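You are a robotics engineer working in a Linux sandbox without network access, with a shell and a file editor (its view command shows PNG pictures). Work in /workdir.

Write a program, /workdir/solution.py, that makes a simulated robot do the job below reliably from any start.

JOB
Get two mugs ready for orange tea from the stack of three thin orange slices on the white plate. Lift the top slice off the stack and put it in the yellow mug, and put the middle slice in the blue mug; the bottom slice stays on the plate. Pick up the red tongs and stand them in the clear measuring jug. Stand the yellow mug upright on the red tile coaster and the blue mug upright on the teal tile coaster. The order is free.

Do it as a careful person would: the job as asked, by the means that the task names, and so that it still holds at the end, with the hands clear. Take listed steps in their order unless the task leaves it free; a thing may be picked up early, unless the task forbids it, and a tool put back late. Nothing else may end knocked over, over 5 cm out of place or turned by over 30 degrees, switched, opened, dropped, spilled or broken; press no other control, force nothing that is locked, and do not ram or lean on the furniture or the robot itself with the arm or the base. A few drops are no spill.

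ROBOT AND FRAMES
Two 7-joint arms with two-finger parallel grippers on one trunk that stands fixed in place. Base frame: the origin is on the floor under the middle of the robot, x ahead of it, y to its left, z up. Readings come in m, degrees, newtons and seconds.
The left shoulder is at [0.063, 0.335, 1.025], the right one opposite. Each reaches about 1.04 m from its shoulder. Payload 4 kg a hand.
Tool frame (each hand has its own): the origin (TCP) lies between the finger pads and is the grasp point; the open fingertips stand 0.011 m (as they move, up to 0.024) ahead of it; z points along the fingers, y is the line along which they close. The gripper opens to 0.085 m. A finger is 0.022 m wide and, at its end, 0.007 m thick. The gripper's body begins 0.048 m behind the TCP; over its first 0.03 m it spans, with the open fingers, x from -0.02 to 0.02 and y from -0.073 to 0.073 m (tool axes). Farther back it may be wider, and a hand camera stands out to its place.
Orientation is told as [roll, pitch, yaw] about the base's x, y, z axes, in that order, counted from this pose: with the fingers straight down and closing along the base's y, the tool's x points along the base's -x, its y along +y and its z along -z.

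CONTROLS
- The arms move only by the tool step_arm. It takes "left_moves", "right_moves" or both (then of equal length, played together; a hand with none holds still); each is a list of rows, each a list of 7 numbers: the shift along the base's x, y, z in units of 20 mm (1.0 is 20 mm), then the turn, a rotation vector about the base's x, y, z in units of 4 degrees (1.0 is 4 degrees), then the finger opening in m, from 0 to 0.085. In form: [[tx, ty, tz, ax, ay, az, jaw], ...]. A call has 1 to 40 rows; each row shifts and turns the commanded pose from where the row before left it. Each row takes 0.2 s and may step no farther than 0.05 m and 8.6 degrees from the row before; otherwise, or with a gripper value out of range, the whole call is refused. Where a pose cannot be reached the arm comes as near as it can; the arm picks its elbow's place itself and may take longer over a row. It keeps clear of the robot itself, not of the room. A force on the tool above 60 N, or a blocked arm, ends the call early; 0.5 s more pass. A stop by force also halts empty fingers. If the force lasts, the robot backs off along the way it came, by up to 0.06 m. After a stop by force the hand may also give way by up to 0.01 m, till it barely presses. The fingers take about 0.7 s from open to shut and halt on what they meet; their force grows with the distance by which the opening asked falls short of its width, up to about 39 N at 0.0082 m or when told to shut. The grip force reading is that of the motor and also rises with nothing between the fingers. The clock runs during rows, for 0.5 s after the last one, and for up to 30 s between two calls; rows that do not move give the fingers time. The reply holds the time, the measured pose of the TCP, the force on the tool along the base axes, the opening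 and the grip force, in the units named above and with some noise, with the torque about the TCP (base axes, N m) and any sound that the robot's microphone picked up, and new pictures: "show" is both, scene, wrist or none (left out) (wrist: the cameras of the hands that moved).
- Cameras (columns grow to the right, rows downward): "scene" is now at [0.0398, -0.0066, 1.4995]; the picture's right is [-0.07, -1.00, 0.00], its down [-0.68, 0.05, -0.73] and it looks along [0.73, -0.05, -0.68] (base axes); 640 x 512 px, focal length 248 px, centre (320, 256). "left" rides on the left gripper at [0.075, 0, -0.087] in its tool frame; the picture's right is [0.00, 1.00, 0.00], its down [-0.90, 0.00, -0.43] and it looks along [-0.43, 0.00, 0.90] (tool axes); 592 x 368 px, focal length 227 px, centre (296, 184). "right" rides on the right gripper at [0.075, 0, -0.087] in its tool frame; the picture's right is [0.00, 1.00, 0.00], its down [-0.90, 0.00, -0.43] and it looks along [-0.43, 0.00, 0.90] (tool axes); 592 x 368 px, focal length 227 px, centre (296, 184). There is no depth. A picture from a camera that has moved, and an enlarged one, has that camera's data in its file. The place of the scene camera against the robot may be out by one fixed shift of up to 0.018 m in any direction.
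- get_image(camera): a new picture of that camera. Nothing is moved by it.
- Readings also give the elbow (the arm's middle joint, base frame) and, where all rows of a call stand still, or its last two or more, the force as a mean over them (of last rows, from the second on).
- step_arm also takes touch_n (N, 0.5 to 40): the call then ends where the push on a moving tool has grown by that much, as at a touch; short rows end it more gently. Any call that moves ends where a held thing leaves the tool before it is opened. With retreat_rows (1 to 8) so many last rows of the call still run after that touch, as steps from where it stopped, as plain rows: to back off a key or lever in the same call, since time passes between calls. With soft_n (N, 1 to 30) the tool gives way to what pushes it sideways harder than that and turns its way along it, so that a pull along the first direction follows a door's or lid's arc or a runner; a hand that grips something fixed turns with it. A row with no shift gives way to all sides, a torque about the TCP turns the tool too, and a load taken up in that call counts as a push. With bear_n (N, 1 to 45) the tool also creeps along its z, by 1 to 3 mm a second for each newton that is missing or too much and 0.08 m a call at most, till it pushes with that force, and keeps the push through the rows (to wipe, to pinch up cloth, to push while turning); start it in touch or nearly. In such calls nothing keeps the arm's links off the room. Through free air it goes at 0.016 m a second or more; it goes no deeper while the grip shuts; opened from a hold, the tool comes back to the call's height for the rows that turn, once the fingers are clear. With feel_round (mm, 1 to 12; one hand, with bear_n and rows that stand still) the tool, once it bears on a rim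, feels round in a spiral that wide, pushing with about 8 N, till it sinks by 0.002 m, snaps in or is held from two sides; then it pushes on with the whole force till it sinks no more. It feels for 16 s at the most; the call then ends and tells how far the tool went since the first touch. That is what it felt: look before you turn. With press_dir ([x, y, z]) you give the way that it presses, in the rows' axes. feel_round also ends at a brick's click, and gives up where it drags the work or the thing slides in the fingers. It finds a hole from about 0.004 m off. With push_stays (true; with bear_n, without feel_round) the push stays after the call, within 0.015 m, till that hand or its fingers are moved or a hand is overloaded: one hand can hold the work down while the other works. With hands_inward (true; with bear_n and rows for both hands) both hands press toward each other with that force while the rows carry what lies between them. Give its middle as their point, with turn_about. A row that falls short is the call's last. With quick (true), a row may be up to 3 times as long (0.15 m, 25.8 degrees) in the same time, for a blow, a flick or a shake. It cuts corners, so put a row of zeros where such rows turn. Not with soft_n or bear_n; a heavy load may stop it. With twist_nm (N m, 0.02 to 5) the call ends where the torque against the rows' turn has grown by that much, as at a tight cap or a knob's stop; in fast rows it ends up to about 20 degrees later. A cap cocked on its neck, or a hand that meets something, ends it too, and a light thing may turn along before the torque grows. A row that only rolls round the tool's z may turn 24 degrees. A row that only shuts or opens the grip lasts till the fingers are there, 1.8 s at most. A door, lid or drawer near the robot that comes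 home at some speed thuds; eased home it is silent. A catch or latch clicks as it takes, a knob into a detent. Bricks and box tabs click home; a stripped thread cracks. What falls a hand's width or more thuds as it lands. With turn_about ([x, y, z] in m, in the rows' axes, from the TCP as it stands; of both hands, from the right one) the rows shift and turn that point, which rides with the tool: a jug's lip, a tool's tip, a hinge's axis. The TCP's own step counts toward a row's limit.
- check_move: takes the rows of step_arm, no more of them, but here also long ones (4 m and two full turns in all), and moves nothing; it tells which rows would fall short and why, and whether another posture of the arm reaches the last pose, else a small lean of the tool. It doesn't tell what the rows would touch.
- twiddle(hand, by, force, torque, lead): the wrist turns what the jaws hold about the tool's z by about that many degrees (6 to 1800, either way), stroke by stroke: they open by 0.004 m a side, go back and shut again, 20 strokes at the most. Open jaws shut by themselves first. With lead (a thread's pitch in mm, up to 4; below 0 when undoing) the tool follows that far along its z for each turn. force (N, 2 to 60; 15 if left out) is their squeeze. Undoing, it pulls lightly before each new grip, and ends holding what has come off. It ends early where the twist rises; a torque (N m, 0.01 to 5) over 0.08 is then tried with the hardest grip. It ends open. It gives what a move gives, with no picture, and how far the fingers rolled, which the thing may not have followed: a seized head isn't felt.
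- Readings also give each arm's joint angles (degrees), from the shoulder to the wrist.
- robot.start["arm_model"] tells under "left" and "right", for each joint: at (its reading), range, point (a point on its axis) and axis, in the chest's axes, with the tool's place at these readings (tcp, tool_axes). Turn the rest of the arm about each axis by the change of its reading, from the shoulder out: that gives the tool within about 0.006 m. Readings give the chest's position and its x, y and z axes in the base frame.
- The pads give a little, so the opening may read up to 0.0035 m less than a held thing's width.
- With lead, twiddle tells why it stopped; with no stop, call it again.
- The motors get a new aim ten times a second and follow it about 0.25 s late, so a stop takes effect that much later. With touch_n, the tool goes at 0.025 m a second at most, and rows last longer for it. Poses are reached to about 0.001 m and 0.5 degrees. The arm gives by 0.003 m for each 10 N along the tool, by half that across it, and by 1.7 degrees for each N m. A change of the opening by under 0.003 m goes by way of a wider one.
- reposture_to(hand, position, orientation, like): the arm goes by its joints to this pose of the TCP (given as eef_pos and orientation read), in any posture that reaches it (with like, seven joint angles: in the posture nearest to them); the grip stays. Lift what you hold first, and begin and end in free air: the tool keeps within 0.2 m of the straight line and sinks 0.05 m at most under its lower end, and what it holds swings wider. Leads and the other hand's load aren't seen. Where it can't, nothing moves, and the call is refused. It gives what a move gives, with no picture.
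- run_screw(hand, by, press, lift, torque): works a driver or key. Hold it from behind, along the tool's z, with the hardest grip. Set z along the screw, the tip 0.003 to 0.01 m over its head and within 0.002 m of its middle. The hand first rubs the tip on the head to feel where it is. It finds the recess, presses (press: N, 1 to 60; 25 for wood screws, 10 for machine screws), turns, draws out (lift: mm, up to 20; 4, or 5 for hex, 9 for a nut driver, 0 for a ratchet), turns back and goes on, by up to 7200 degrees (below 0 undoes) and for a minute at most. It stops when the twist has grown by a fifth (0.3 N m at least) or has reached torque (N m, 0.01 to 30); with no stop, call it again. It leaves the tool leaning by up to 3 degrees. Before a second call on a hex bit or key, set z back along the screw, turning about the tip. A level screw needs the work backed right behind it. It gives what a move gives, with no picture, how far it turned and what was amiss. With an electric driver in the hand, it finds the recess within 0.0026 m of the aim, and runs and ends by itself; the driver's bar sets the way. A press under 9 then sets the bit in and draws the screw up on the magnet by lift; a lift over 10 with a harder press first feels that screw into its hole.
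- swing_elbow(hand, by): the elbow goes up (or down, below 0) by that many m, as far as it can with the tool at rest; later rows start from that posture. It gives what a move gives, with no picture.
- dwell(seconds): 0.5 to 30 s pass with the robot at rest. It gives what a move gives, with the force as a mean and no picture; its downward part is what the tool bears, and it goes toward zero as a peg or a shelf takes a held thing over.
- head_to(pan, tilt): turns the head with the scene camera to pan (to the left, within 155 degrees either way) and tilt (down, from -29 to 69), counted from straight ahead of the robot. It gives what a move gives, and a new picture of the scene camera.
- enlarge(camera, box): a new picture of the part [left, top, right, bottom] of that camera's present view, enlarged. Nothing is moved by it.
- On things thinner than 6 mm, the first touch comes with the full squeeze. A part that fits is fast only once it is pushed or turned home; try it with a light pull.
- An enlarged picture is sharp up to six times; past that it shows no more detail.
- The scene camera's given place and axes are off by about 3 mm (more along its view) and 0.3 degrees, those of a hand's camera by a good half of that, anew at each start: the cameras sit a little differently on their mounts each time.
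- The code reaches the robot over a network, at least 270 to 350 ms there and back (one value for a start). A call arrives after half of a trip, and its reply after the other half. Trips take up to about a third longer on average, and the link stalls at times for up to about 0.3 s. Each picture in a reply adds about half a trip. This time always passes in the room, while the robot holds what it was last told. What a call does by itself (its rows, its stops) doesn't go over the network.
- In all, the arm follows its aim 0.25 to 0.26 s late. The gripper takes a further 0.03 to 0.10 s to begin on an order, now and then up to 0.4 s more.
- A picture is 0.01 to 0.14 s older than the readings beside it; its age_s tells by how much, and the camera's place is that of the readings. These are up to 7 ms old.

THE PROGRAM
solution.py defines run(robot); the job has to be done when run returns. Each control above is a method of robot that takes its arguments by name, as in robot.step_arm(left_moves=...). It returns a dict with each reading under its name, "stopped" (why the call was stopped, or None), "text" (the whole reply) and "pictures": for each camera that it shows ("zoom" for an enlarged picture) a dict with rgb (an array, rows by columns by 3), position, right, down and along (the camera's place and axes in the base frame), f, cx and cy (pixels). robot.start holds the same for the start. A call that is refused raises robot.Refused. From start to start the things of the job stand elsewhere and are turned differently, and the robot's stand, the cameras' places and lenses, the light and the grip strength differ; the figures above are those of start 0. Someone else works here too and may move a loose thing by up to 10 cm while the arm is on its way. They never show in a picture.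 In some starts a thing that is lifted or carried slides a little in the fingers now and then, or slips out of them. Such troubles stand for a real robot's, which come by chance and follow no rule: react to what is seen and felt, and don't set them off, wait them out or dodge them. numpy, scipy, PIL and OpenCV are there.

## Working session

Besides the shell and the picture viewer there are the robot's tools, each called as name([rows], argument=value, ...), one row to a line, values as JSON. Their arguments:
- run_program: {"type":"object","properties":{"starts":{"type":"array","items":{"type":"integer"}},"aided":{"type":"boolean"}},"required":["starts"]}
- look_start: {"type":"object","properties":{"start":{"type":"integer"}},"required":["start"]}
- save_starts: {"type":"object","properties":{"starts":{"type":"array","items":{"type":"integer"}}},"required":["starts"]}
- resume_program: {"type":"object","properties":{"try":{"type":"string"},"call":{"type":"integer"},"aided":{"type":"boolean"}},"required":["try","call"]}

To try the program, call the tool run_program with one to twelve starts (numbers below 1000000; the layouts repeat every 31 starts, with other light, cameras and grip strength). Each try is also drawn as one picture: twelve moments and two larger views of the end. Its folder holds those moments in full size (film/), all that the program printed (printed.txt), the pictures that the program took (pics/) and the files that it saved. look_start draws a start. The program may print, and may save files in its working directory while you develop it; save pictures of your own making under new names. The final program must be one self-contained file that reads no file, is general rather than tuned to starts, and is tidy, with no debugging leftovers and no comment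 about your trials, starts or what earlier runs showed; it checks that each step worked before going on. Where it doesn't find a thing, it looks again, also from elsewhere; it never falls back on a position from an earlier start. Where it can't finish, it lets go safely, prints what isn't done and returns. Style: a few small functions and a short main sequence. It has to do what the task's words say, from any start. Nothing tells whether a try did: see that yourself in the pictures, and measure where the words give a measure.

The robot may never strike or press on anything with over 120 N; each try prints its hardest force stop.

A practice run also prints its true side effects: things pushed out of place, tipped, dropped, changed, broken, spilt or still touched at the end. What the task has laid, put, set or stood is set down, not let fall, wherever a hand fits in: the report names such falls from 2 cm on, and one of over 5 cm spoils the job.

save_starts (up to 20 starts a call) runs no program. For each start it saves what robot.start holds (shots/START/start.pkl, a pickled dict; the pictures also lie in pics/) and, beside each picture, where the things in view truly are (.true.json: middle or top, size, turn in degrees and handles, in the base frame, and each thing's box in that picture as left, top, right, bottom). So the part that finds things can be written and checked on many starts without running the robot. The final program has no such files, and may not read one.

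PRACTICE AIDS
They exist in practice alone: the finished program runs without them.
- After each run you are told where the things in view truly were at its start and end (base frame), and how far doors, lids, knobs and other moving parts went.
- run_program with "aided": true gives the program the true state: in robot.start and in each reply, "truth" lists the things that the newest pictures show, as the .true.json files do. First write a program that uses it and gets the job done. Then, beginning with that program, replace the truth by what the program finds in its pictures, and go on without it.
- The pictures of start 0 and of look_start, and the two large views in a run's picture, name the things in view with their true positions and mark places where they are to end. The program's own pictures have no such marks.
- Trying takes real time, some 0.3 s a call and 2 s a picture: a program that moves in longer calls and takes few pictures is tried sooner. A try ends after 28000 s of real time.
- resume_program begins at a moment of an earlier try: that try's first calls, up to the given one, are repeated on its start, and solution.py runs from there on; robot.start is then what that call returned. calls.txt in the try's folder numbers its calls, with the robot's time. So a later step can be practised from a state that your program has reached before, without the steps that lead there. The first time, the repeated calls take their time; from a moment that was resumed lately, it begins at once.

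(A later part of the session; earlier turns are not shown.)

```bash
cd /workdir; cat src/p3_job.py; cat src/dev.py
```

```text
# ---------------------------------------------------------------- what is known of the counter

MUGS, COASTERS = ("yellow mug", "blue mug"), ("red coaster", "teal coaster")
NAMES = ("tray", *MUGS, *COASTERS, "stack", "stray slice", "plate", "jug", "tongs")
# The match that confirms a thing where it is expected, and the one that tells anew where it is.
ENOUGH = {"tray": (0.3, 0.4), "mug": (0.3, 0.45), "coaster": (0.2, 0.55), "stack": (0.3, 0.45), "slice": (0.1, 0.15),
          "plate": (0.25, 0.42), "jug": (0.18, 0.28), "tongs": (0.5, 0.72), "stood": (0.5, 0.5)}
# Where the left hand looks from (x, y, z, tilt), and the right one opposite; the second round is for doubtful cases.
ROUNDS = (((0.36, 0.44, 1.25, 20), (0.35, 0.2, 1.25, 27), (0.64, 0.22, 1.22, 38)),
          ((0.56, 0.46, 1.25, 30), (0.48, 0.14, 1.27, 20)))


class Cell:
    """The two arms, the things as they were last seen, and the mugs that have their slice."""

    def __init__(self, robot):
        self.robot, self.arms = robot, [Arm(robot, side) for side in ("left", "right")]
        self.things, self.filled = {}, set()

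    def known(self, *names):
        return {name: self.things[name] for name in names if name in self.things}

    def places(self, *names):
        return [thing.at for thing in self.known(*names).values()]

    def boxes(self, *without, **added):
        things = {name: thing for name, thing in self.things.items() if name not in without}
        return boxes_of({**things, **added, "counter": Thing(np.append(WORK_MIDDLE, COUNTER))})

    def stack_top(self):
        return PLATE_FLOOR + SLICE_THICK * (3 - len(self.filled))

    def find(self, name, views, near):
        """The best match for the thing of this name: near a place, or anywhere."""
        colour, _, kind = name.rpartition(" ")
        if kind == "mug":
            mug = find_mug(views, colour, near)
            on_tile = any(apart(mug.at, tile) < 0.05 for tile in self.places(*COASTERS))
            return find_mug(views, colour, mug.at, 0.025, TILE_HEIGHT) if on_tile else mug
        views, tray = [view.beside_mugs(self.places(*MUGS)) for view in views], boxes_of(self.known("tray"))
        if kind == "coaster":
            return find_coaster(views, colour, near)
        if kind == "stack":
            unmoved = near is not None and find_slices(views, self.stack_top(), tray, near, 0.012)
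            return unmoved if unmoved and unmoved.match > 0.55 else find_slices(views, self.stack_top(), tray, near)
        if kind == "slice":
            stack = [(pose(np.append(at[:2], COUNTER), np.eye(3)), STACK_BODY) for at in self.places("stack")]
            return find_slices([view.without(*stack) for view in views], 0.02, tray, near)
        if kind == "jug":
            return find_jug(views, boxes_of(self.known("tray", "plate", *MUGS, *COASTERS)), near)
        return {"plate": find_plate, "tongs": find_tongs, "tray": find_tray}[kind](views, near)

    def notice(self, name, found):
        """Takes in a sighting. Tells whether it shows the thing."""
        confirming, telling = ENOUGH[name.split()[-1]]
        if found.match > telling:
            self.things[name] = found
        return name in self.things and found.match > confirming and apart(found.at, self.things[name].at) < 0.02

    def tour(self, stations):
        """Takes the hands, as mirror images, from rest to these stations and back. Gives their views."""
        stops, views = [REST, *(pose(station[:3], aimed(0, station[3])) for station in stations), REST], []
        for start, goal in zip(stops, stops[1:]):
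            poses = np.concatenate([track([start, goal], 0.04), goal[None]])
            reading = self.robot.step_arm(left_moves=rows_through(poses, OPEN).tolist(),
                                          right_moves=rows_through(MIRROR @ poses @ MIRROR, OPEN).tolist(),
                                          show="none" if goal is REST else "wrist")
            if reading["stopped"]:
                raise Trouble(f"the arms were stopped: {reading['stopped']}")
            if goal is not REST:
                views += [arm.view(reading) for arm in self.arms]
        return views

    def survey(self, thorough=False):
        """Finds all things afresh from above, and from further places if asked or if one is missing."""
        for arm in self.arms:
            arm.unwind()
        views, missing = self.tour(ROUNDS[0]), NAMES
        if not thorough:
            missing = self.recognise(views)
        if set(missing) - {"stray slice"}:
            missing = self.recognise(views + self.tour(ROUNDS[1]))
        for name in missing:
            self.things.pop(name, None)

    def recognise(self, views):
        """Looks for each thing where it was, then anywhere. Tells which are missing."""
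        missing = [name for name in NAMES
                   if not any(self.notice(name, self.find(name, views, near)) for near in (*self.places(name), None))]
        self.things.pop("tongs stood", None)
        if "jug" not in missing and ("tongs" in missing or self.things["tongs"].match < 0.85):
            if self.notice("tongs stood", find_stood_tongs(views, self.things["jug"])):
                self.things.pop("tongs", None)
                return set(missing) - {"tongs"}
        return missing

    def head_view(self, place):
        """An enlarged picture of the head camera round this place."""
        whole = View(self.robot.start["pictures"]["scene"], cast=0.0)
        middle, size = whole.pixels(place + 0.07 * UP), whole.free.shape[::-1]
        box = np.rint(np.clip([middle - (100, 80), middle + (100, 80)], 0, size)).astype(int)
        return View(self.robot.enlarge(camera="scene", box=box.ravel().tolist())["pictures"]["zoom"], cast=0.0)

    def glance(self, view, skip=None):
        """Corrects the places of the things that this one view shows. Tells which they are."""
        seen = set()
        for name, known in self.known(*NAMES[1:]).items():
            if name != skip and view.sample(np.ones_like(view.free), known.at[None])[0]:
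                found = self.find(name, [view], known.at)
                if self.notice(name, found if name == "tongs" else replace(found, turn=known.turn)):
                    seen.add(name)
        return seen


# ---------------------------------------------------------------- the errands

@dataclass
class Grasps:
    """Ways to take a thing: the hand's pose, the thing's frame, the opening beforehand and a cost, for each."""
    poses: np.ndarray
    frames: np.ndarray
    jaws: np.ndarray
    costs: np.ndarray


def fingertip_depth(rotation, jaw):
    """How far the lowest corner of the fingers lies under the TCP."""
    return abs(rotation[..., 2, 0]) * 0.011 + abs(rotation[..., 2, 1]) * (jaw / 2 + 0.007) - rotation[..., 2, 2] * finger_reach(jaw)


class Errand:
    """Bringing one thing, the load, to another, the goal. A subclass tells how it is taken and how it is put."""

    def __init__(self, cell, load, goal, words):
        self.cell, self.load, self.goal, self.words = cell, load, goal, words
        self.tries, self.chance = 0, np.random.default_rng(0)

    def ready(self):
        return self.load in self.cell.things and self.goal in self.cell.things

    def standoff(self, poses):
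        return backed(poses, 0.075)

    def retreat(self, poses):
        return self.standoff(poses)

    def opened(self, poses, jaw):
        return poses

    def put_costs(self, arm, start, held):
        """The hand's poses at the goal for each way of holding the load, and their costs when coming from start."""
        targets, costs = self.targets()
        boxes = self.boxes_at_goal()
        places = targets @ np.linalg.inv(held)[..., None, :, :]
        costs = costs + cost_of(margins(carried(raised(targets, self.entry), self.body), self.body[:, 3], boxes))
        for poses, share in ((places, 1), (raised(places, self.entry), 0.5), (self.retreat(places), 0.5)):
            costs = costs + share * arm.cost(poses, hand_body(self.parting), boxes)
        start = start[..., None, :, :]
        wrist_midway = arm.limits(blend(start, places, 0.5))[0][..., -1:]
        return places, costs + cost_of(wrist_midway) + np.linalg.norm(turn_between(start, places), axis=-1) / 200

    def plan(self, arm, keep=None):
        """The cost, pose, opening and hold of this arm's best grasp. It keeps to the turn of a given pose if it can."""
        grasps, boxes = self.grasps(), self.boxes_at_load()
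        hands = np.array([hand_body(jaw) for jaw in grasps.jaws])[:, None]
        poses = [self.opened(grasps.poses, grasps.jaws), raised(grasps.poses, self.lift), self.standoff(grasps.poses)]
        costs = grasps.costs + arm.cost(np.stack(poses, 1), hands, boxes) @ (1, 0.5, 0.5)
        if keep is None:
            costs += 0.3 * (self.tries - 1) * self.chance.random(len(costs))
        else:
            costs += np.linalg.norm(turn_between(keep, grasps.poses), axis=-1).clip(max=10) / 10
        few = np.argsort(costs)[:50]
        held = np.linalg.inv(grasps.poses[few]) @ grasps.frames[few]
        costs = costs[few] + self.put_costs(arm, grasps.poses[few], held)[1].min(1)
        best = np.argmin(costs)
        return costs[best], grasps.poses[few[best]], grasps.jaws[few[best]], held[best]

    def approach(self):
        """Brings the better arm before the load, till a look from there confirms the grasp."""
        self.arm, plan = min(((arm, self.plan(arm)) for arm in self.cell.arms), key=lambda choice: choice[1][0])
        for _ in range(4):
            cost, grasp, self.arm.jaw, _ = plan
            if cost >= BARRED / 2:
                raise Trouble(f"there is no way to take the {self.load} to the {self.goal}")
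            self.arm.travel(self.standoff(grasp), self.cell.boxes())
            self.arm.raise_elbow()
            self.view = self.arm.look()
            if self.load not in self.cell.glance(self.view):
                raise Trouble(f"the {self.load} is not where it was")
            plan = cost, self.grasp, _, self.held = self.plan(self.arm, keep=grasp)
            if cost < BARRED / 2 and apart(spot(self.grasp), spot(grasp)) < 0.012 and np.linalg.norm(turn_between(grasp, self.grasp)) < 5:
                return
        raise Trouble(f"the {self.load} does not stay in one place")

    def best_place(self):
        places, costs = self.put_costs(self.arm, self.arm.aim, self.held)
        if costs.min() >= BARRED / 2:
            raise Trouble(f"there is no way to the {self.goal}")
        return places[np.argmin(costs)]

    def boxes_on_the_way(self):
        return self.cell.boxes(self.load)

    def deliver(self):
        """Carries the load over the goal, with a look at it on the way. Tells the hand's pose for putting it."""
        arm = self.arm
        for _ in range(4):
            place, before = self.best_place(), self.cell.things[self.goal]
            way = track([arm.aim, *arm.route(raised(place, self.entry), self.boxes_on_the_way())], 0.022)
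            far = np.flatnonzero(apart(spot(way), spot(place)) > self.sight)
            if len(far):
                arm.move(*way[:far[-1] + 1], step=0.023)
            self.cell.glance(arm.look(), skip=self.load)
            if apart(self.cell.things[self.goal].at, before.at) < 0.02:
                place = self.best_place()
                arm.travel(raised(place, self.entry), self.boxes_on_the_way())
                return place
        raise Trouble(f"the {self.goal} does not stay in one place")

    def carry_out(self):
        """Makes one try. Tells whether all of its steps went well."""
        self.tries += 1
        try:
            self.approach()
            self.take()
            self.arm.load = np.c_[carried(self.held, self.body), self.body[:, 3]]
            self.arm.move(raised(self.arm.aim, self.lift), step=0.008)
            if not self.arm.holds():
                raise Trouble(f"the {self.load} is not in the hand")
            self.put(self.deliver())
            return True
        except Trouble as trouble:
            print(f"Trouble: {trouble}.")
            with suppress(Trouble):
                self.give_up()
            return False
        finally:
            self.arm.jaw, self.arm.load = OPEN, self.arm.load[:0]
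            with suppress(Trouble):
                self.arm.travel(self.arm.rest, self.cell.boxes())

    def let_go(self):
        self.arm.grip(self.parting)
        self.arm.load = self.arm.load[:0]
        self.arm.move(self.retreat(self.arm.aim), step=0.01)

    def give_up(self):
        """Takes what is still in the hand back to where it came from, and frees the hand."""
        arm = self.arm
        if arm.holds():
            with suppress(Trouble):
                arm.travel(raised(self.grasp, self.lift), self.boxes_on_the_way())
            arm.feel(raised(arm.aim, spot(self.grasp)[2] - spot(arm.aim)[2] - 0.01), 3)
        if len(arm.load) or spot(arm.aim)[2] < COUNTER + MUG_HEIGHT:
            self.let_go()


class SliceErrand(Errand):
    """The slice on top of the stack, or one that has strayed from it, into a mug."""
    body, parting, sight, lift, entry = SLICE_BODY, 0.08, 0.09, 0.025, 0.02
    PINCH_DEPTH, lifted = 0.0062, False

    def done(self):
        return self.goal in self.cell.filled

    def ready(self):
        self.load = "stray slice" if "stray slice" in self.cell.things else "stack"
        return super().ready() and self.cell.filled >= set(MUGS[:MUGS.index(self.goal)])

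    def standoff(self, poses):
        """Higher up, with the camera where the fingers were."""
        return shifted(poses, 0.075 * UP - (poses[..., :3, :3] @ CAMERA) * (1, 1, 0))

    def pinch(self, face, rotation, jaw=2 * SLICE_RADIUS, depth=PINCH_DEPTH):
        """The hand's pose with its fingertips this far under a slice's face."""
        corner = rotation[..., 2] * finger_reach(jaw) - rotation[..., 0] * 0.008 * (rotation[..., 2, 0, None] > 0.05)
        return pose(face - corner * (1, 1, 0) + (fingertip_depth(rotation, jaw) - depth)[..., None] * UP, rotation)

    def grasps(self):
        """A stray slice may lean on the stack or on the plate's rim: the fingers close across that slope."""
        azimuth, tilt = cases(range(-180, 180, 15), (0, 10, 20, 30))
        face, costs = self.cell.things[self.load].at, tilt / 40
        for support, reach, weight in (("stack", 0.075, 6), ("plate", PLATE_RADIUS + 0.04, 1.5)):
            for place in self.cell.places(support):
                if self.load != "stack" and apart(face, place) < reach:
                    costs = costs + weight * np.sin(np.radians(azimuth - bearing(face - place))) ** 2
        return Grasps(self.pinch(face, aimed(azimuth, tilt)), pose(face, turned(UP, azimuth)), np.full(len(tilt), self.parting), costs)

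    def boxes_at_load(self):
        return self.cell.boxes("stack", "stray slice", "plate")

    def boxes_at_goal(self):
        return self.cell.boxes(self.load)

    def boxes_on_the_way(self):
< truncated lines 296-301 >
...       azimuth, lean = cases(range(-180, 180, 15), (0, 8, 16, 24))
        height = MUG_HEIGHT + SLICE_THICK + 0.005 + SLICE_RADIUS * np.sin(np.radians(lean))
        return pose(self.cell.things[self.goal].at + height[:, None] * UP, turned(UP, azimuth) @ turned(-LEFT, lean)), lean / 60

    def feel_top(self, foot, rotation):
        """The height of the slice's face over the counter, felt with shut fingers."""
        arm, above = self.arm, self.pinch(foot, rotation, 0.0, -0.045)
        arm.jaw = 0.0
        arm.move(raised(above, 0.05), above)
        arm.feel(self.pinch(foot, rotation, 0.0, 0.002), 2.5, step=0.002)
        top = spot(arm.measured())[2] - fingertip_depth(rotation, 0.0) - COUNTER + 0.0005
        arm.move(raised(arm.aim, 0.008))
        return top

    def take(self):
        arm, rotation, face = self.arm, self.grasp[:3, :3], self.cell.things[self.load].at
        if self.load == "stack":
            points = disc(face, 0.05)
            face = np.average(points, 0, self.view.sample(self.view.tint("orange"), points))
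        foot = np.append(face[:2], COUNTER)
        top = self.feel_top(foot, rotation)
        if top < SLICE_THICK / 2 or self.load == "stack" and abs(top - self.cell.stack_top()) > SLICE_THICK / 2:
            raise Trouble(f"the {self.load} is not as high as it should be")
        stacked = any(apart(foot, stack) < 0.027 for stack in self.cell.places("stack"))
        depth = self.PINCH_DEPTH if stacked else top
        self.grasp = self.pinch(foot + top * UP, rotation, depth=depth)
        arm.grip(self.parting)
        arm.feel(raised(self.grasp, 0.003), 2.5, step=0.002) or arm.feel(self.grasp, 2.5, step=0.002)
        if spot(arm.measured())[2] > spot(self.grasp)[2] + depth - 0.003:
            raise Trouble("a finger came down on the slice")
        arm.grip(0.052)
        self.lifted = True

    def put(self, place):
        arm = self.arm
        arm.move(place, step=0.008)
        if rim_match(arm.look(), self.cell.things[self.goal]) < 0.15:
            arm.move(raised(place, self.entry))
            raise Trouble(f"the {self.goal} is not under the slice")
        self.let_go()
        if not self.look_inside():
            raise Trouble(f"the slice is not in the {self.goal}")

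    def look_inside(self):
        """Tells, from above the mug, whether the slice lies in it, and notes it if so."""
        if ruddiness(self.arm.look(), self.cell.things[self.goal]) > (0.42 if self.goal == "yellow mug" else 0.25):
            self.cell.filled.add(self.goal)
            self.cell.things.pop("stray slice", None)
        return self.done()

    def give_up(self):
        """A slice that was lost on the way may have fallen into its mug."""
        lost = self.lifted and not self.arm.holds()
        super().give_up()
        if lost:
            self.arm.travel(self.retreat(self.best_place()), self.cell.boxes())
            self.look_inside()


class MugErrand(Errand):
    """A mug, held by its wall, onto a coaster."""
    body, parting, sight, lift, entry = MUG_BODY, OPEN, 0.14, 0.04, 0.032

    def done(self):
        places = self.cell.places(self.load, self.goal)
        return len(places) == 2 and apart(*places) < 0.015

    def grasps(self):
        azimuth, tilt = cases(range(-180, 180, 12), (25, 35, 45, 54, 62))
        mug, lean = self.cell.things[self.load], np.radians(tilt)
        under_rim = (0.039 - MUG_RADIUS * np.sin(lean)) / np.cos(lean)
        poses = pose(mug.at + (MUG_HEIGHT - under_rim)[:, None] * UP, aimed(azimuth, tilt))
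        frames = np.broadcast_to(pose(mug.at, turned(UP, mug.turn)), poses.shape)
        return Grasps(poses, frames, np.full(len(tilt), OPEN), abs(tilt - 40) / 60)

    def boxes_at_load(self):
        return self.cell.boxes(self.load, handle=self.cell.things[self.load])

    def boxes_at_goal(self):
        return self.cell.boxes(self.load, self.goal)

    def targets(self):
        return pose(self.cell.things[self.goal].at + TILE_HEIGHT * UP, turned(UP, np.arange(0, 360, 12.0))), 0

    def take(self):
        arm = self.arm
        arm.move(self.standoff(self.grasp))
        touched = arm.feel(backed(self.grasp, 0.04), 4, 0.005) or arm.feel(self.grasp, 4, 0.005)
        if touched and np.linalg.norm(spot(arm.aim) - spot(self.grasp)) > 0.008:
            raise Trouble(f"a finger met the {self.load}")
        if abs(arm.grip(0.0) - 2 * MUG_RADIUS) > 0.005:
            raise Trouble(f"the {self.load} is not between the fingers")

    def put(self, place):
        if not self.arm.feel(raised(place, -0.015), 4):
            raise Trouble(f"the {self.load} finds nothing to rest on")
        frame = self.arm.aim @ self.held
        self.cell.things[self.load] = Thing(spot(frame), bearing(frame[:3, 0]))
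        self.let_go()


class TongsErrand(Errand):
    """The tongs, pinched shut near one end, on their other end into the jug."""
    body, parting, sight, lift, entry = TONGS_BODY, OPEN, 0.12, 0.04, 0.165

    def done(self):
        return "tongs stood" in self.cell.things

    def standoff(self, poses):
        return raised(backed(poses, 0.07), 0.02)

    def retreat(self, poses):
        return backed(poses, 0.13)

    def opened(self, poses, jaw):
        """Grasp poses raised by as much as the open fingers reach lower than the shut ones."""
        return raised(poses, (fingertip_depth(poses[..., :3, :3], jaw) - fingertip_depth(poses[..., :3, :3], 0.014)).clip(0))

    def grasps(self):
        tongs = self.cell.things[self.load]
        along, pitch, side, flip = cases((-0.09, -0.06, 0.025, 0.055), range(-5, 56, 10), (-1, -0.5, 0, 0.5, 1), (0, 180))
        tips_down, gap = along < 0, 2 * tongs_half_gap(along)
        azimuth, roll = tongs.turn + 180 * ~tips_down, side * np.degrees(np.arcsin(0.013 / (gap + 0.01)))
        rotation = turned(heading(azimuth), roll) @ aimed(azimuth, pitch) @ turned(UP, flip)
        height = fingertip_depth(rotation, 0.014) + 0.004
        pinched, lower_end = (tongs.at + TONGS_AXIS * UP + s[:, None] * heading(tongs.turn)
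                              for s in (along, np.where(tips_down, TONGS_TIP, TONGS_HINGE)))
        poses = pose(pinched + rotation[..., 2] * ((height - TONGS_AXIS) / rotation[..., 2, 2])[:, None], rotation)
        frames = pose(lower_end, turned(heading(azimuth), roll) @ turned(UP, azimuth))
        return Grasps(poses, frames, gap + 0.033, 0.8 * abs(side) + abs(pitch - 25) / 60 + 1.0 * ~tips_down)

    def boxes_at_load(self):
        return self.cell.boxes(self.load, spine=self.cell.things[self.load])

    def boxes_at_goal(self):
        return self.cell.boxes(self.load)

    def targets(self):
        azimuth, lean = cases(range(0, 360, 15), (-17, 17))
        jug = self.cell.things[self.goal]
        feet = jug.at + JUG_FLOOR * UP - 0.01 * np.sign(lean)[:, None] * heading(azimuth)
        toward_spout = ramp(-np.sign(lean) * (heading(azimuth) @ heading(jug.turn)), 0.6, 0.9)
        return pose(feet, turned(UP, azimuth) @ turned(LEFT, 90 + lean)), toward_spout

    def take(self):
        arm, start = self.arm, self.opened(self.grasp, self.arm.jaw)
        arm.move(raised(start, 0.035))
        if arm.feel(start, 4, 0.005) and spot(arm.aim)[2] > spot(start)[2] + 0.008:
            raise Trouble("a finger came down on the tongs")
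        jaws = np.linspace(arm.jaw, 0.014, 6)[1:]
        arm.send(shifted(self.opened(np.stack([self.grasp] * 5), jaws), spot(arm.aim) - spot(start)), jaws)
        if not 0.007 < arm.grip(0.0) < 0.03:
            raise Trouble("the tongs are not between the fingers")

    def put(self, place):
        """The hand hides the jug from its own camera here, so the head has the last look at it."""
        arm, jug = self.arm, self.cell.things[self.goal]
        sighted = self.cell.find(self.goal, [self.cell.head_view(jug.at)], jug.at)
        if sighted.match > ENOUGH["jug"][1] and apart(sighted.at, jug.at) > 0.04:
            raise Trouble("the jug is not under the tongs")
        touched = arm.feel(raised(place, -0.02), 3, 0.005)
        if not touched or spot(arm.aim)[2] > spot(place)[2] + 0.035:
            arm.move(raised(place, self.entry))
            raise Trouble("the tongs do not come down on the jug's floor")
        arm.send(np.stack([arm.aim] * 8), np.linspace(0.018, 0.06, 8))
        self.cell.things["tongs stood"] = jug
        del self.cell.things[self.load]
        self.let_go()


def next_errand(errands):
    """The first errand that can be done; one that keeps failing is put off, and in the end left."""
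    left = [errand for errand in errands if not errand.done() and errand.ready() and errand.tries < 8]
    return min(left, key=lambda errand: errand.tries // 3, default=None)


def run(robot):
    cell = Cell(robot)
    slices = [SliceErrand(cell, "stack", mug, f"a slice in the {mug}") for mug in MUGS]
    mugs = [MugErrand(cell, mug, coaster, f"the {mug} on the {coaster}") for mug, coaster in zip(MUGS, COASTERS)]
    tongs = TongsErrand(cell, "tongs", "jug", "the tongs in the jug")
    try:
        cell.survey()
        mugs.sort(key=lambda errand: -sum(place[0] for place in cell.places(errand.goal)))
        while errand := next_errand([*slices, *mugs, tongs]):
            cell.survey(thorough=not errand.carry_out())
    except (Trouble, robot.Refused) as trouble:
        print(f"Giving up: {trouble}.")
    print("Not done:", ", ".join(errand.words for errand in (*slices, *mugs, tongs) if not errand.done()) or "nothing")


# ================================================================ development wrapper (not part of the final program)
import time as _time, traceback as _tb, json as _json
CLOCK_CAP = 900
def _log(*a):
    open("log.txt", "a").write(" ".join(str(x) for x in a) + "\n")
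def _r(v, k=1000): return "[" + " ".join("%.0f" % (k * x) if k == 1 else "%.1f" % (k * x) for x in np.ravel(v)) + "]"
class _Cap(Exception): pass
class _Proxy:
    def __init__(s, robot):
        s.r = robot; s.start = robot.start; s.Refused = robot.Refused; s.aided = "truth" in robot.start; s.known = []; s.n = 0; s.clock = 0; s.truth(robot.start)
    def truth(s, o, side=None):
        for t in o.get("truth", []):
            if not any(n in t["name"] for n in ("mug", "slice", "coaster", "jug", "tongs", "plate")) or "rattan" in t["name"] or "drawer" in t["name"]: continue
            same = [k for k in s.known if k["name"] == t["name"]]
            d = [np.linalg.norm(np.subtract(k["centre"], t["centre"])) + abs(k.get("tilt", 0) - t.get("tilt", 0)) / 1000 for k in same]
            if not d or min(d) > 0.0019:
                extra = ""
                if side:
                    M = pose(o[side + "_eef_pos"], Rotation.from_euler("xyz", o[side + "_orientation"], degrees=True).as_matrix() @ np.diag([-1., 1, -1]))
                    c = (np.linalg.inv(M) @ np.append(t["centre"], 1))[:3]
                    extra = "tool " + _r(c) if np.linalg.norm(c) < .2 else "dist %.2f" % np.linalg.norm(c)
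                _log("      T", t["name"], t["centre"], "yaw", t.get("yaw"), "tilt", t.get("tilt"), t.get("foot_top_z"), extra)
                cap = {"orange slice": 3, "mug": 2, "tile coaster": 2}.get(t["name"], 1)
                now = [u["centre"] for u in o["truth"] if u["name"] == t["name"]]
                if len(same) >= cap:
                    gone = [k for k in same if not any(np.linalg.norm(np.subtract(k["centre"], c)) < .0019 for c in now)] or same
                    s.known.remove(min(gone, key=lambda k: np.linalg.norm(np.subtract(k["centre"], t["centre"]))))
                s.known.append(t)
    def step_arm(s, **kw):
        if s.clock > CLOCK_CAP: raise _Cap()
        side = "left" if "left_moves" in kw else "right"; rows = np.array(kw[side + "_moves"]); s.n += 1
        arm = [a for a in _ARMS if a.side == side][0]
        o = s.r.step_arm(**kw); s.clock = o["clock"]
        notes = [l for l in o["text"].split("\n") if "out of reach" in l or "sound" in l or "heard" in l]
        if "left_moves" in kw and "right_moves" in kw:
            _log(s.n, "t%.0f" % o["clock"], "both", len(rows), o["left_eef_pos"], o["right_eef_pos"], "J", _r(o["left_joint angles"], 1), _r(o["right_joint angles"], 1), (o["stopped"] or "")[:110], *notes)
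        else:
            _log(s.n, "t%.0f" % o["clock"], side[0], len(rows), "touch" if "touch_n" in kw else "look" if "show" in kw else "", np.round(o[side + "_eef_pos"], 3), "err", _r(o[side + "_eef_pos"] - spot(arm.aim)), "jaw %.3f w %.4f g %.0f" % (rows[-1, -1], o[side + "_width"], o[side + "_gripper_force"]), "F", _r(o[side + "_force"], 1), "J", _r(o[side + "_joint angles"], 1), (o["stopped"] or "")[:110], *notes)
        s.truth(o, side); return o
    def __getattr__(s, name):
        def call(**kw):
            s.n += 1
            try: o = getattr(s.r, name)(**kw)
            except s.Refused as e:
                _log(s.n, name, kw.get("hand"), "REFUSED stopped", str(e)[:160]); raise
            h = kw.get("hand")
            _log(s.n, "t%.0f" % o.get("clock", 0), name, h, *(("J", _r(o[h + "_joint angles"], 1), o[h + "_eef_pos"]) if h else ()), o.get("stopped") or ""); s.truth(o); return o
        return call
_ARMS = []
def _wrap(cls, name, after=None, before=None):
    f = getattr(cls, name)
    def g(self, *a, **k):
        if before: before(self, *a, **k)
        t = _time.process_time(); o = f(self, *a, **k)
        if after: after(self, o, _time.process_time() - t, *a, **k)
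        return o
    setattr(cls, name, g)
def _desc(p):
    z = p[:3, 2]; return "%s az%.0f t%.0f xaz%.0f" % (np.round(spot(p), 3), bearing(z), np.degrees(np.arccos(np.clip(-z[2], -1, 1))), bearing(p[:3, 0]))
_wrap(Arm, "__init__", lambda s, o, t, *a: _ARMS.append(s))
_wrap(Cell, "find", lambda s, o, t, name, views, near: _log("    F", name, np.round(o.at, 4), "%.0f m%.2f" % (o.turn, o.match), "" if near is None else "d" + _r(o.at - near), "%.1fs" % t) if o.match > .1 or len(views) > 2 else None)
_wrap(Errand, "plan", lambda s, o, t, arm, keep=None: _log("  PLAN", arm.side, "%.2f" % o[0], _desc(o[1]), "%.1fs" % t))
_wrap(Errand, "best_place", lambda s, o, t: _log("  PLACE", _desc(o), "%.1fs" % t))
_wrap(Errand, "carry_out", lambda s, o, t: _log("END", o), lambda s: _log("ERRAND", s.words))
_wrap(Cell, "survey", None, lambda s, *a, **k: _log("SURVEY", k))
_wrap(Trouble, "__init__", None, lambda s, *a: _log("TROUBLE", *a))
_wrap(SliceErrand, "feel_top", lambda s, o, t, *a: _log("  TOP %.4f" % o, np.round(a[0][:2], 4)))
def _logged(name, text):
    f = globals()[name]
    def g(*a, **k):
        o = f(*a, **k); _log("  V", name, text(o)); return o
    globals()[name] = g
_logged("find_stood_tongs", lambda o: "%.2f" % o.match)
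_logged("rim_match", lambda o: "%.2f" % o)
_logged("ruddiness", lambda o: "%.2f" % o)
_run = run
def run(robot):
    open("log.txt", "w")
    try: _run(_Proxy(robot))
    except BaseException as e:
        if not isinstance(e, Exception): raise
        _log(_tb.format_exc()); print(_tb.format_exc()[-600:])
```

```bash
cd /workdir; sed -n 290,305p src/p3_job.py; cat tp.py; cat lg.py; cat tv2.py; cat t12.py; ls runs
```

```text
        return self.cell.boxes("stack", "stray slice", "plate")

    def boxes_at_goal(self):
        return self.cell.boxes(self.load)

    def boxes_on_the_way(self):
        """A slice is not carried over the jug or the other mug, which it could fall into."""
        others = self.cell.known("jug", *(mug for mug in MUGS if mug != self.goal))
        return self.cell.boxes(self.load, **{f"{name} mouth": thing for name, thing in others.items()})

    def targets(self):
        azimuth, lean = cases(range(-180, 180, 15), (0, 8, 16, 24))
        height = MUG_HEIGHT + SLICE_THICK + 0.005 + SLICE_RADIUS * np.sin(np.radians(lean))
        return pose(self.cell.things[self.goal].at + height[:, None] * UP, turned(UP, azimuth) @ turned(-LEFT, lean)), lean / 60

    def feel_top(self, foot, rotation):
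import pickle,core as S,numpy as np,time,sys
class Fake:
    def __init__(s):
        s.start={'left_eef_pos':[.35,.6,1.25],'left_orientation':[0,0,0],'right_eef_pos':[.35,-.6,1.25],'right_orientation':[0,0,0]}
def desc(p):
    z=p[:3,2]; az=S.bearing(z); tl=np.degrees(np.arccos(-z[2])); r=S.turn_between(S.pose(np.zeros(3),S.aimed(az,tl)),p)
    return 'az%4.0f t%3.0f r%4.0f'%(az,tl,r@z)
def trial(L,tag,quiet=False):
    cell=S.Cell.__new__(S.Cell); cell.arms=[S.Arm(Fake(),h) for h in('left','right')]; cell.filled=set()
    cell.things={k:S.Thing(v[0].copy(),v[1]) for k,v in L.items()}
    slices=[S.SliceErrand(cell,'stack',m,'') for m in S.MUGS]; mugs=[S.MugErrand(cell,m,c,'') for m,c in zip(S.MUGS,S.COASTERS)]
    mugs.sort(key=lambda e:-cell.things[e.goal].at[0]); res=[]
    for e in slices+mugs+[S.TongsErrand(cell,'tongs','jug','')]:
        t=time.time(); e.tries=1
        for a in cell.arms: a.aim=a.rest; a.load=a.load[:0]; a.jaw=.085
        arm,pl=min(((a,e.plan(a)) for a in cell.arms),key=lambda c:c[1][0]); cost,g,arm.jaw,e.held=pl; e.arm=arm
        msg=''
        try:
            if cost>=50: raise S.Trouble('no plan')
            arm.route(e.standoff(g),cell.boxes()); arm.aim=S.raised(g,e.lift); arm.jaw={'S':.055,'M':.078,'T':.014}[type(e).__name__[0]]
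            arm.load=np.c_[S.carried(e.held,e.body),e.body[:,3]]; p=e.best_place()
            w=arm.route(S.raised(p,e.entry),e.boxes_on_the_way()); ln=np.linalg.norm(np.diff(S.spot(np.concatenate([arm.aim[None],w])),axis=0),axis=1).sum()
            fr=g@e.held
            msg='%s | %s rise %.2f len %.2f'%(desc(g),desc(p),S.spot(w)[:,2].max()-S.spot(arm.aim)[2],ln)
            if isinstance(e,S.SliceErrand): cell.filled.add(e.goal); cell.things['stack'].at[2]-=.008
            elif isinstance(e,S.MugErrand): f=p@e.held; cell.things[e.load]=S.Thing(S.spot(f),S.bearing(f[:3,0]))
            else:
                msg+=' tips' if fr[:3,0]@S.heading(cell.things['tongs'].turn)>0 else ' HINGE'
                msg+=' pitch %.0f'%np.degrees(np.arcsin(e.held[2,0]))+' roll %.0f'%np.degrees(np.arcsin(g[2,1]))
                cell.things['tongs stood']=cell.things['jug']; del cell.things['tongs']
            arm.aim=e.retreat(p); arm.load=arm.load[:0]; arm.jaw=.085; arm.route(arm.rest.copy(),cell.boxes())
        except S.Trouble as x: msg+=' !!! '+str(x)
        res.append((cost,msg))
        if not quiet or '!!!' in msg: print(tag,e.load[:6],e.goal[:6],arm.side[0],'%.1f'%cost,msg,'%.1fs'%(time.time()-t),flush=True)
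    return res
if __name__=='__main__':
    L=pickle.load(open('layouts.pkl','rb'))
    for s in L:
        if len(sys.argv)<2 or str(s) in sys.argv: trial(L[s],s)
import sys,re
def show(path, lo=0, hi=10**9, brief=False, full=False):
    insurvey=False; n=0
    for l in open(path):
        l=l.rstrip()
        m=re.match(r'(\d+) ',l)
        if m: n=int(m.group(1))
        if l.startswith('SURVEY'): insurvey=True
        if l.startswith('ERRAND'): insurvey=False
        if not lo<=n<=hi: continue
        if not full:
            if insurvey and not (l.startswith('      T') or l.startswith('TROUBLE') or 'stopped' in l or 'reach' in l or re.search(r'F (stray).* m0\.[1-9]',l) or 'V find' in l): continue
            if l.startswith('    F') and not insurvey:
                d=re.search(r'd\[(\S+) (\S+)',l)
                if brief and d and abs(float(d.group(1)))+abs(float(d.group(2)))<8: continue
            if brief and m and not ('stopped' in l or 'reach' in l or 'sound' in l): continue
        l=re.sub(r'stopped in row (\d+) \(\w+ hand\): the force on the tool changed.*',r'TOUCH r\1',l)
        l=re.sub(r'; the commanded pose.*','',l)
        if not ('stopped' in l or 'reach' in l or full): l=re.sub(r' J \[.*?\]','',l)
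        print(re.sub(r' +',' ',l)[:220])
a=sys.argv[1:]; b='-b' in a; f='-f' in a; a=[x for x in a if x not in('-b','-f')]
show('runs/%s/log.txt'%a[0], *map(int,a[1:]), brief=b, full=f)
import sys,time,glob,re,os
from vis import *
import core as S
AL=np.array([-.4312,0,.9023]); DN=np.array([-.9023,0,-.4312]); CM=np.array([[0,1.,0],DN,AL])
def tool(p):
    R=np.array([p['right'],p['down'],p['along']]).T@CM; M=np.eye(4); M[:3,:3]=R; M[:3,3]=p['position']-R@[.075,0,-.087]; return M
def err(f,t,sym=360,turn=True):
    if isinstance(t,list): t=min(t,key=lambda m:np.linalg.norm(m[0]-f.at[:2]))
    return '%3.0f%3.0f'%tuple(1000*(f.at[:2]-t[0]))+('%4.0f'%((f.turn-t[1]+sym/2)%sym-sym/2) if turn else '')+' %.2f'%f.match
def run_views(d):
    cal={}
    for h in('left','right'):
        p=load([f for f in sorted(glob.glob(d+'/pics/*_%s.png'%h))][1]); v=S.View(p); cal[h]=(S.camera_shift([v],[tool(p)]),v.cast)
    def mk(f,jaw=.085):
        if '/' not in f: f=d+'/pics/'+f+'.png'
        p=load(f); sh,cast=cal[f.split('_')[-1][:-4]]; return S.View(p,tool(p)[:3,:3]@sh,cast).past_fingers(jaw)
    return mk
def newcell():
    c=S.Cell.__new__(S.Cell); c.things={}; c.filled=set(); return c
if __name__=='__main__':
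    for s,P,T in surveys():
        t=time.time(); vs=[]
        for h in('left','right'):
            ps=[p for c,p in P[3:] if c==h][:2]; v=S.View(ps[0]); sh=S.camera_shift([v],[tool(ps[0])])
            vs+=[S.View(p,tool(p)[:3,:3]@sh,v.cast).past_fingers(.085) for p in ps]
        c=newcell(); miss=c.recognise(vs); dt=time.time()-t; K=c.things
        st=c.find('stray slice',vs,None)
        j2=S.find_jug([v.beside_mugs(c.places(*S.MUGS)) for v in vs],S.boxes_of(c.known('tray','plate','jug',*S.MUGS,*S.COASTERS)))
        g=lambda n,*a,**k: err(K[n],*a,**k) if n in K else '---'
        print('%2d'%s,'Y',g('yellow mug',T['mugs']),'|B',g('blue mug',T['mugs']),'|R',g('red coaster',T['coasters'],90),'|T',g('teal coaster',T['coasters'],90),'|J',g('jug',T['jug']),'%.2f'%j2.match,'|t',g('tongs',T['tongs']),'|s',g('stack',T['slice'],turn=0),'|p',g('plate',(T['slice'][0]+[.017,.03],0),turn=0),'stray %.2f'%st.match,[m for m in miss if m!='stray slice'],'%.1fs'%dt,flush=True)
def run_surveys(d):
    """groups of survey picture files, by the tool height and pairing"""
    F=sorted(glob.glob(d+'/pics/*_left.png')+glob.glob(d+'/pics/*_right.png')); F=[f for f in F if not f.split('/')[-1].startswith('000')]
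    G=[];cur=[]
    for f in F:
        c=json.load(open(f[:-3]+'json')); t=tool({k:np.array(v) for k,v in c.items() if isinstance(v,list)})
        other=f.replace('_left','_right') if '_left' in f else f.replace('_right','_left')
        if os.path.exists(other) and t[2,3]>1.19: cur.append(f)
        elif cur: G.append(cur); cur=[]
    return G+[cur]*bool(cur)
from tv2 import *
for st in (0,2,3,5,6,7,8,9,10,11):
    d='runs/008_start%d'%st; mk=run_views(d); G=run_surveys(d)
    V0=[mk(f) for f in G[0]]; V1=[mk(f) for f in G[-1][:6]]; c=newcell(); c.recognise(V0); K=dict(c.things)
    for m,t in zip(S.MUGS,S.COASTERS): c.things[m]=c.find(m,V1,K[t].at)
    o=[c.find(t,V1,K[t].at) for t in S.COASTERS]; tg=c.find('tongs',V1,None)
    print(st,'tongs %.2f'%K['tongs'].match,'red %.2f'%K['red coaster'].match,'| under',*['%.2f d%.0f'%(f.match,1000*S.apart(f.at,K[t].at)) for f,t in zip(o,S.COASTERS)],'lying %.2f'%tg.match,'stood %.2f'%S.find_stood_tongs(V1,c.find('jug',V1,K['jug'].at)).match,'empty %.2f'%S.find_stood_tongs(V0,K['jug']).match,flush=True)
002_start1
003_start1
004_start2
004_start4
004_start8
004_start9
005_start0
005_start10
005_start11
005_start12
005_start13
005_start14
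005_start15
005_start17
005_start3
005_start5
005_start6
005_start7
006_start0
006_start2
006_start4
006_start9
007_start0
007_start2
007_start4
007_start9
008_start0
008_start10
008_start11
008_start14
008_start2
008_start3
008_start4
008_start5
008_start6
008_start7
008_start8
008_start9
```

```bash
cd /workdir; python3 lg.py runs/008_start5 -b | head -150
```

```text
Traceback (most recent call last):
  File "/workdir/lg.py", line 22, in <module>
    show('runs/%s/log.txt'%a[0], *map(int,a[1:]), brief=b, full=f)
    ~~~~^^^^^^^^^^^^^^^^^^^^^^^^^^^^^^^^^^^^^^^^^^^^^^^^^^^^^^^^^^
  File "/workdir/lg.py", line 4, in show
    for l in open(path):
             ~~~~^^^^^^
FileNotFoundError: [Errno 2] No such file or directory: 'runs/runs/008_start5/log.txt'
```

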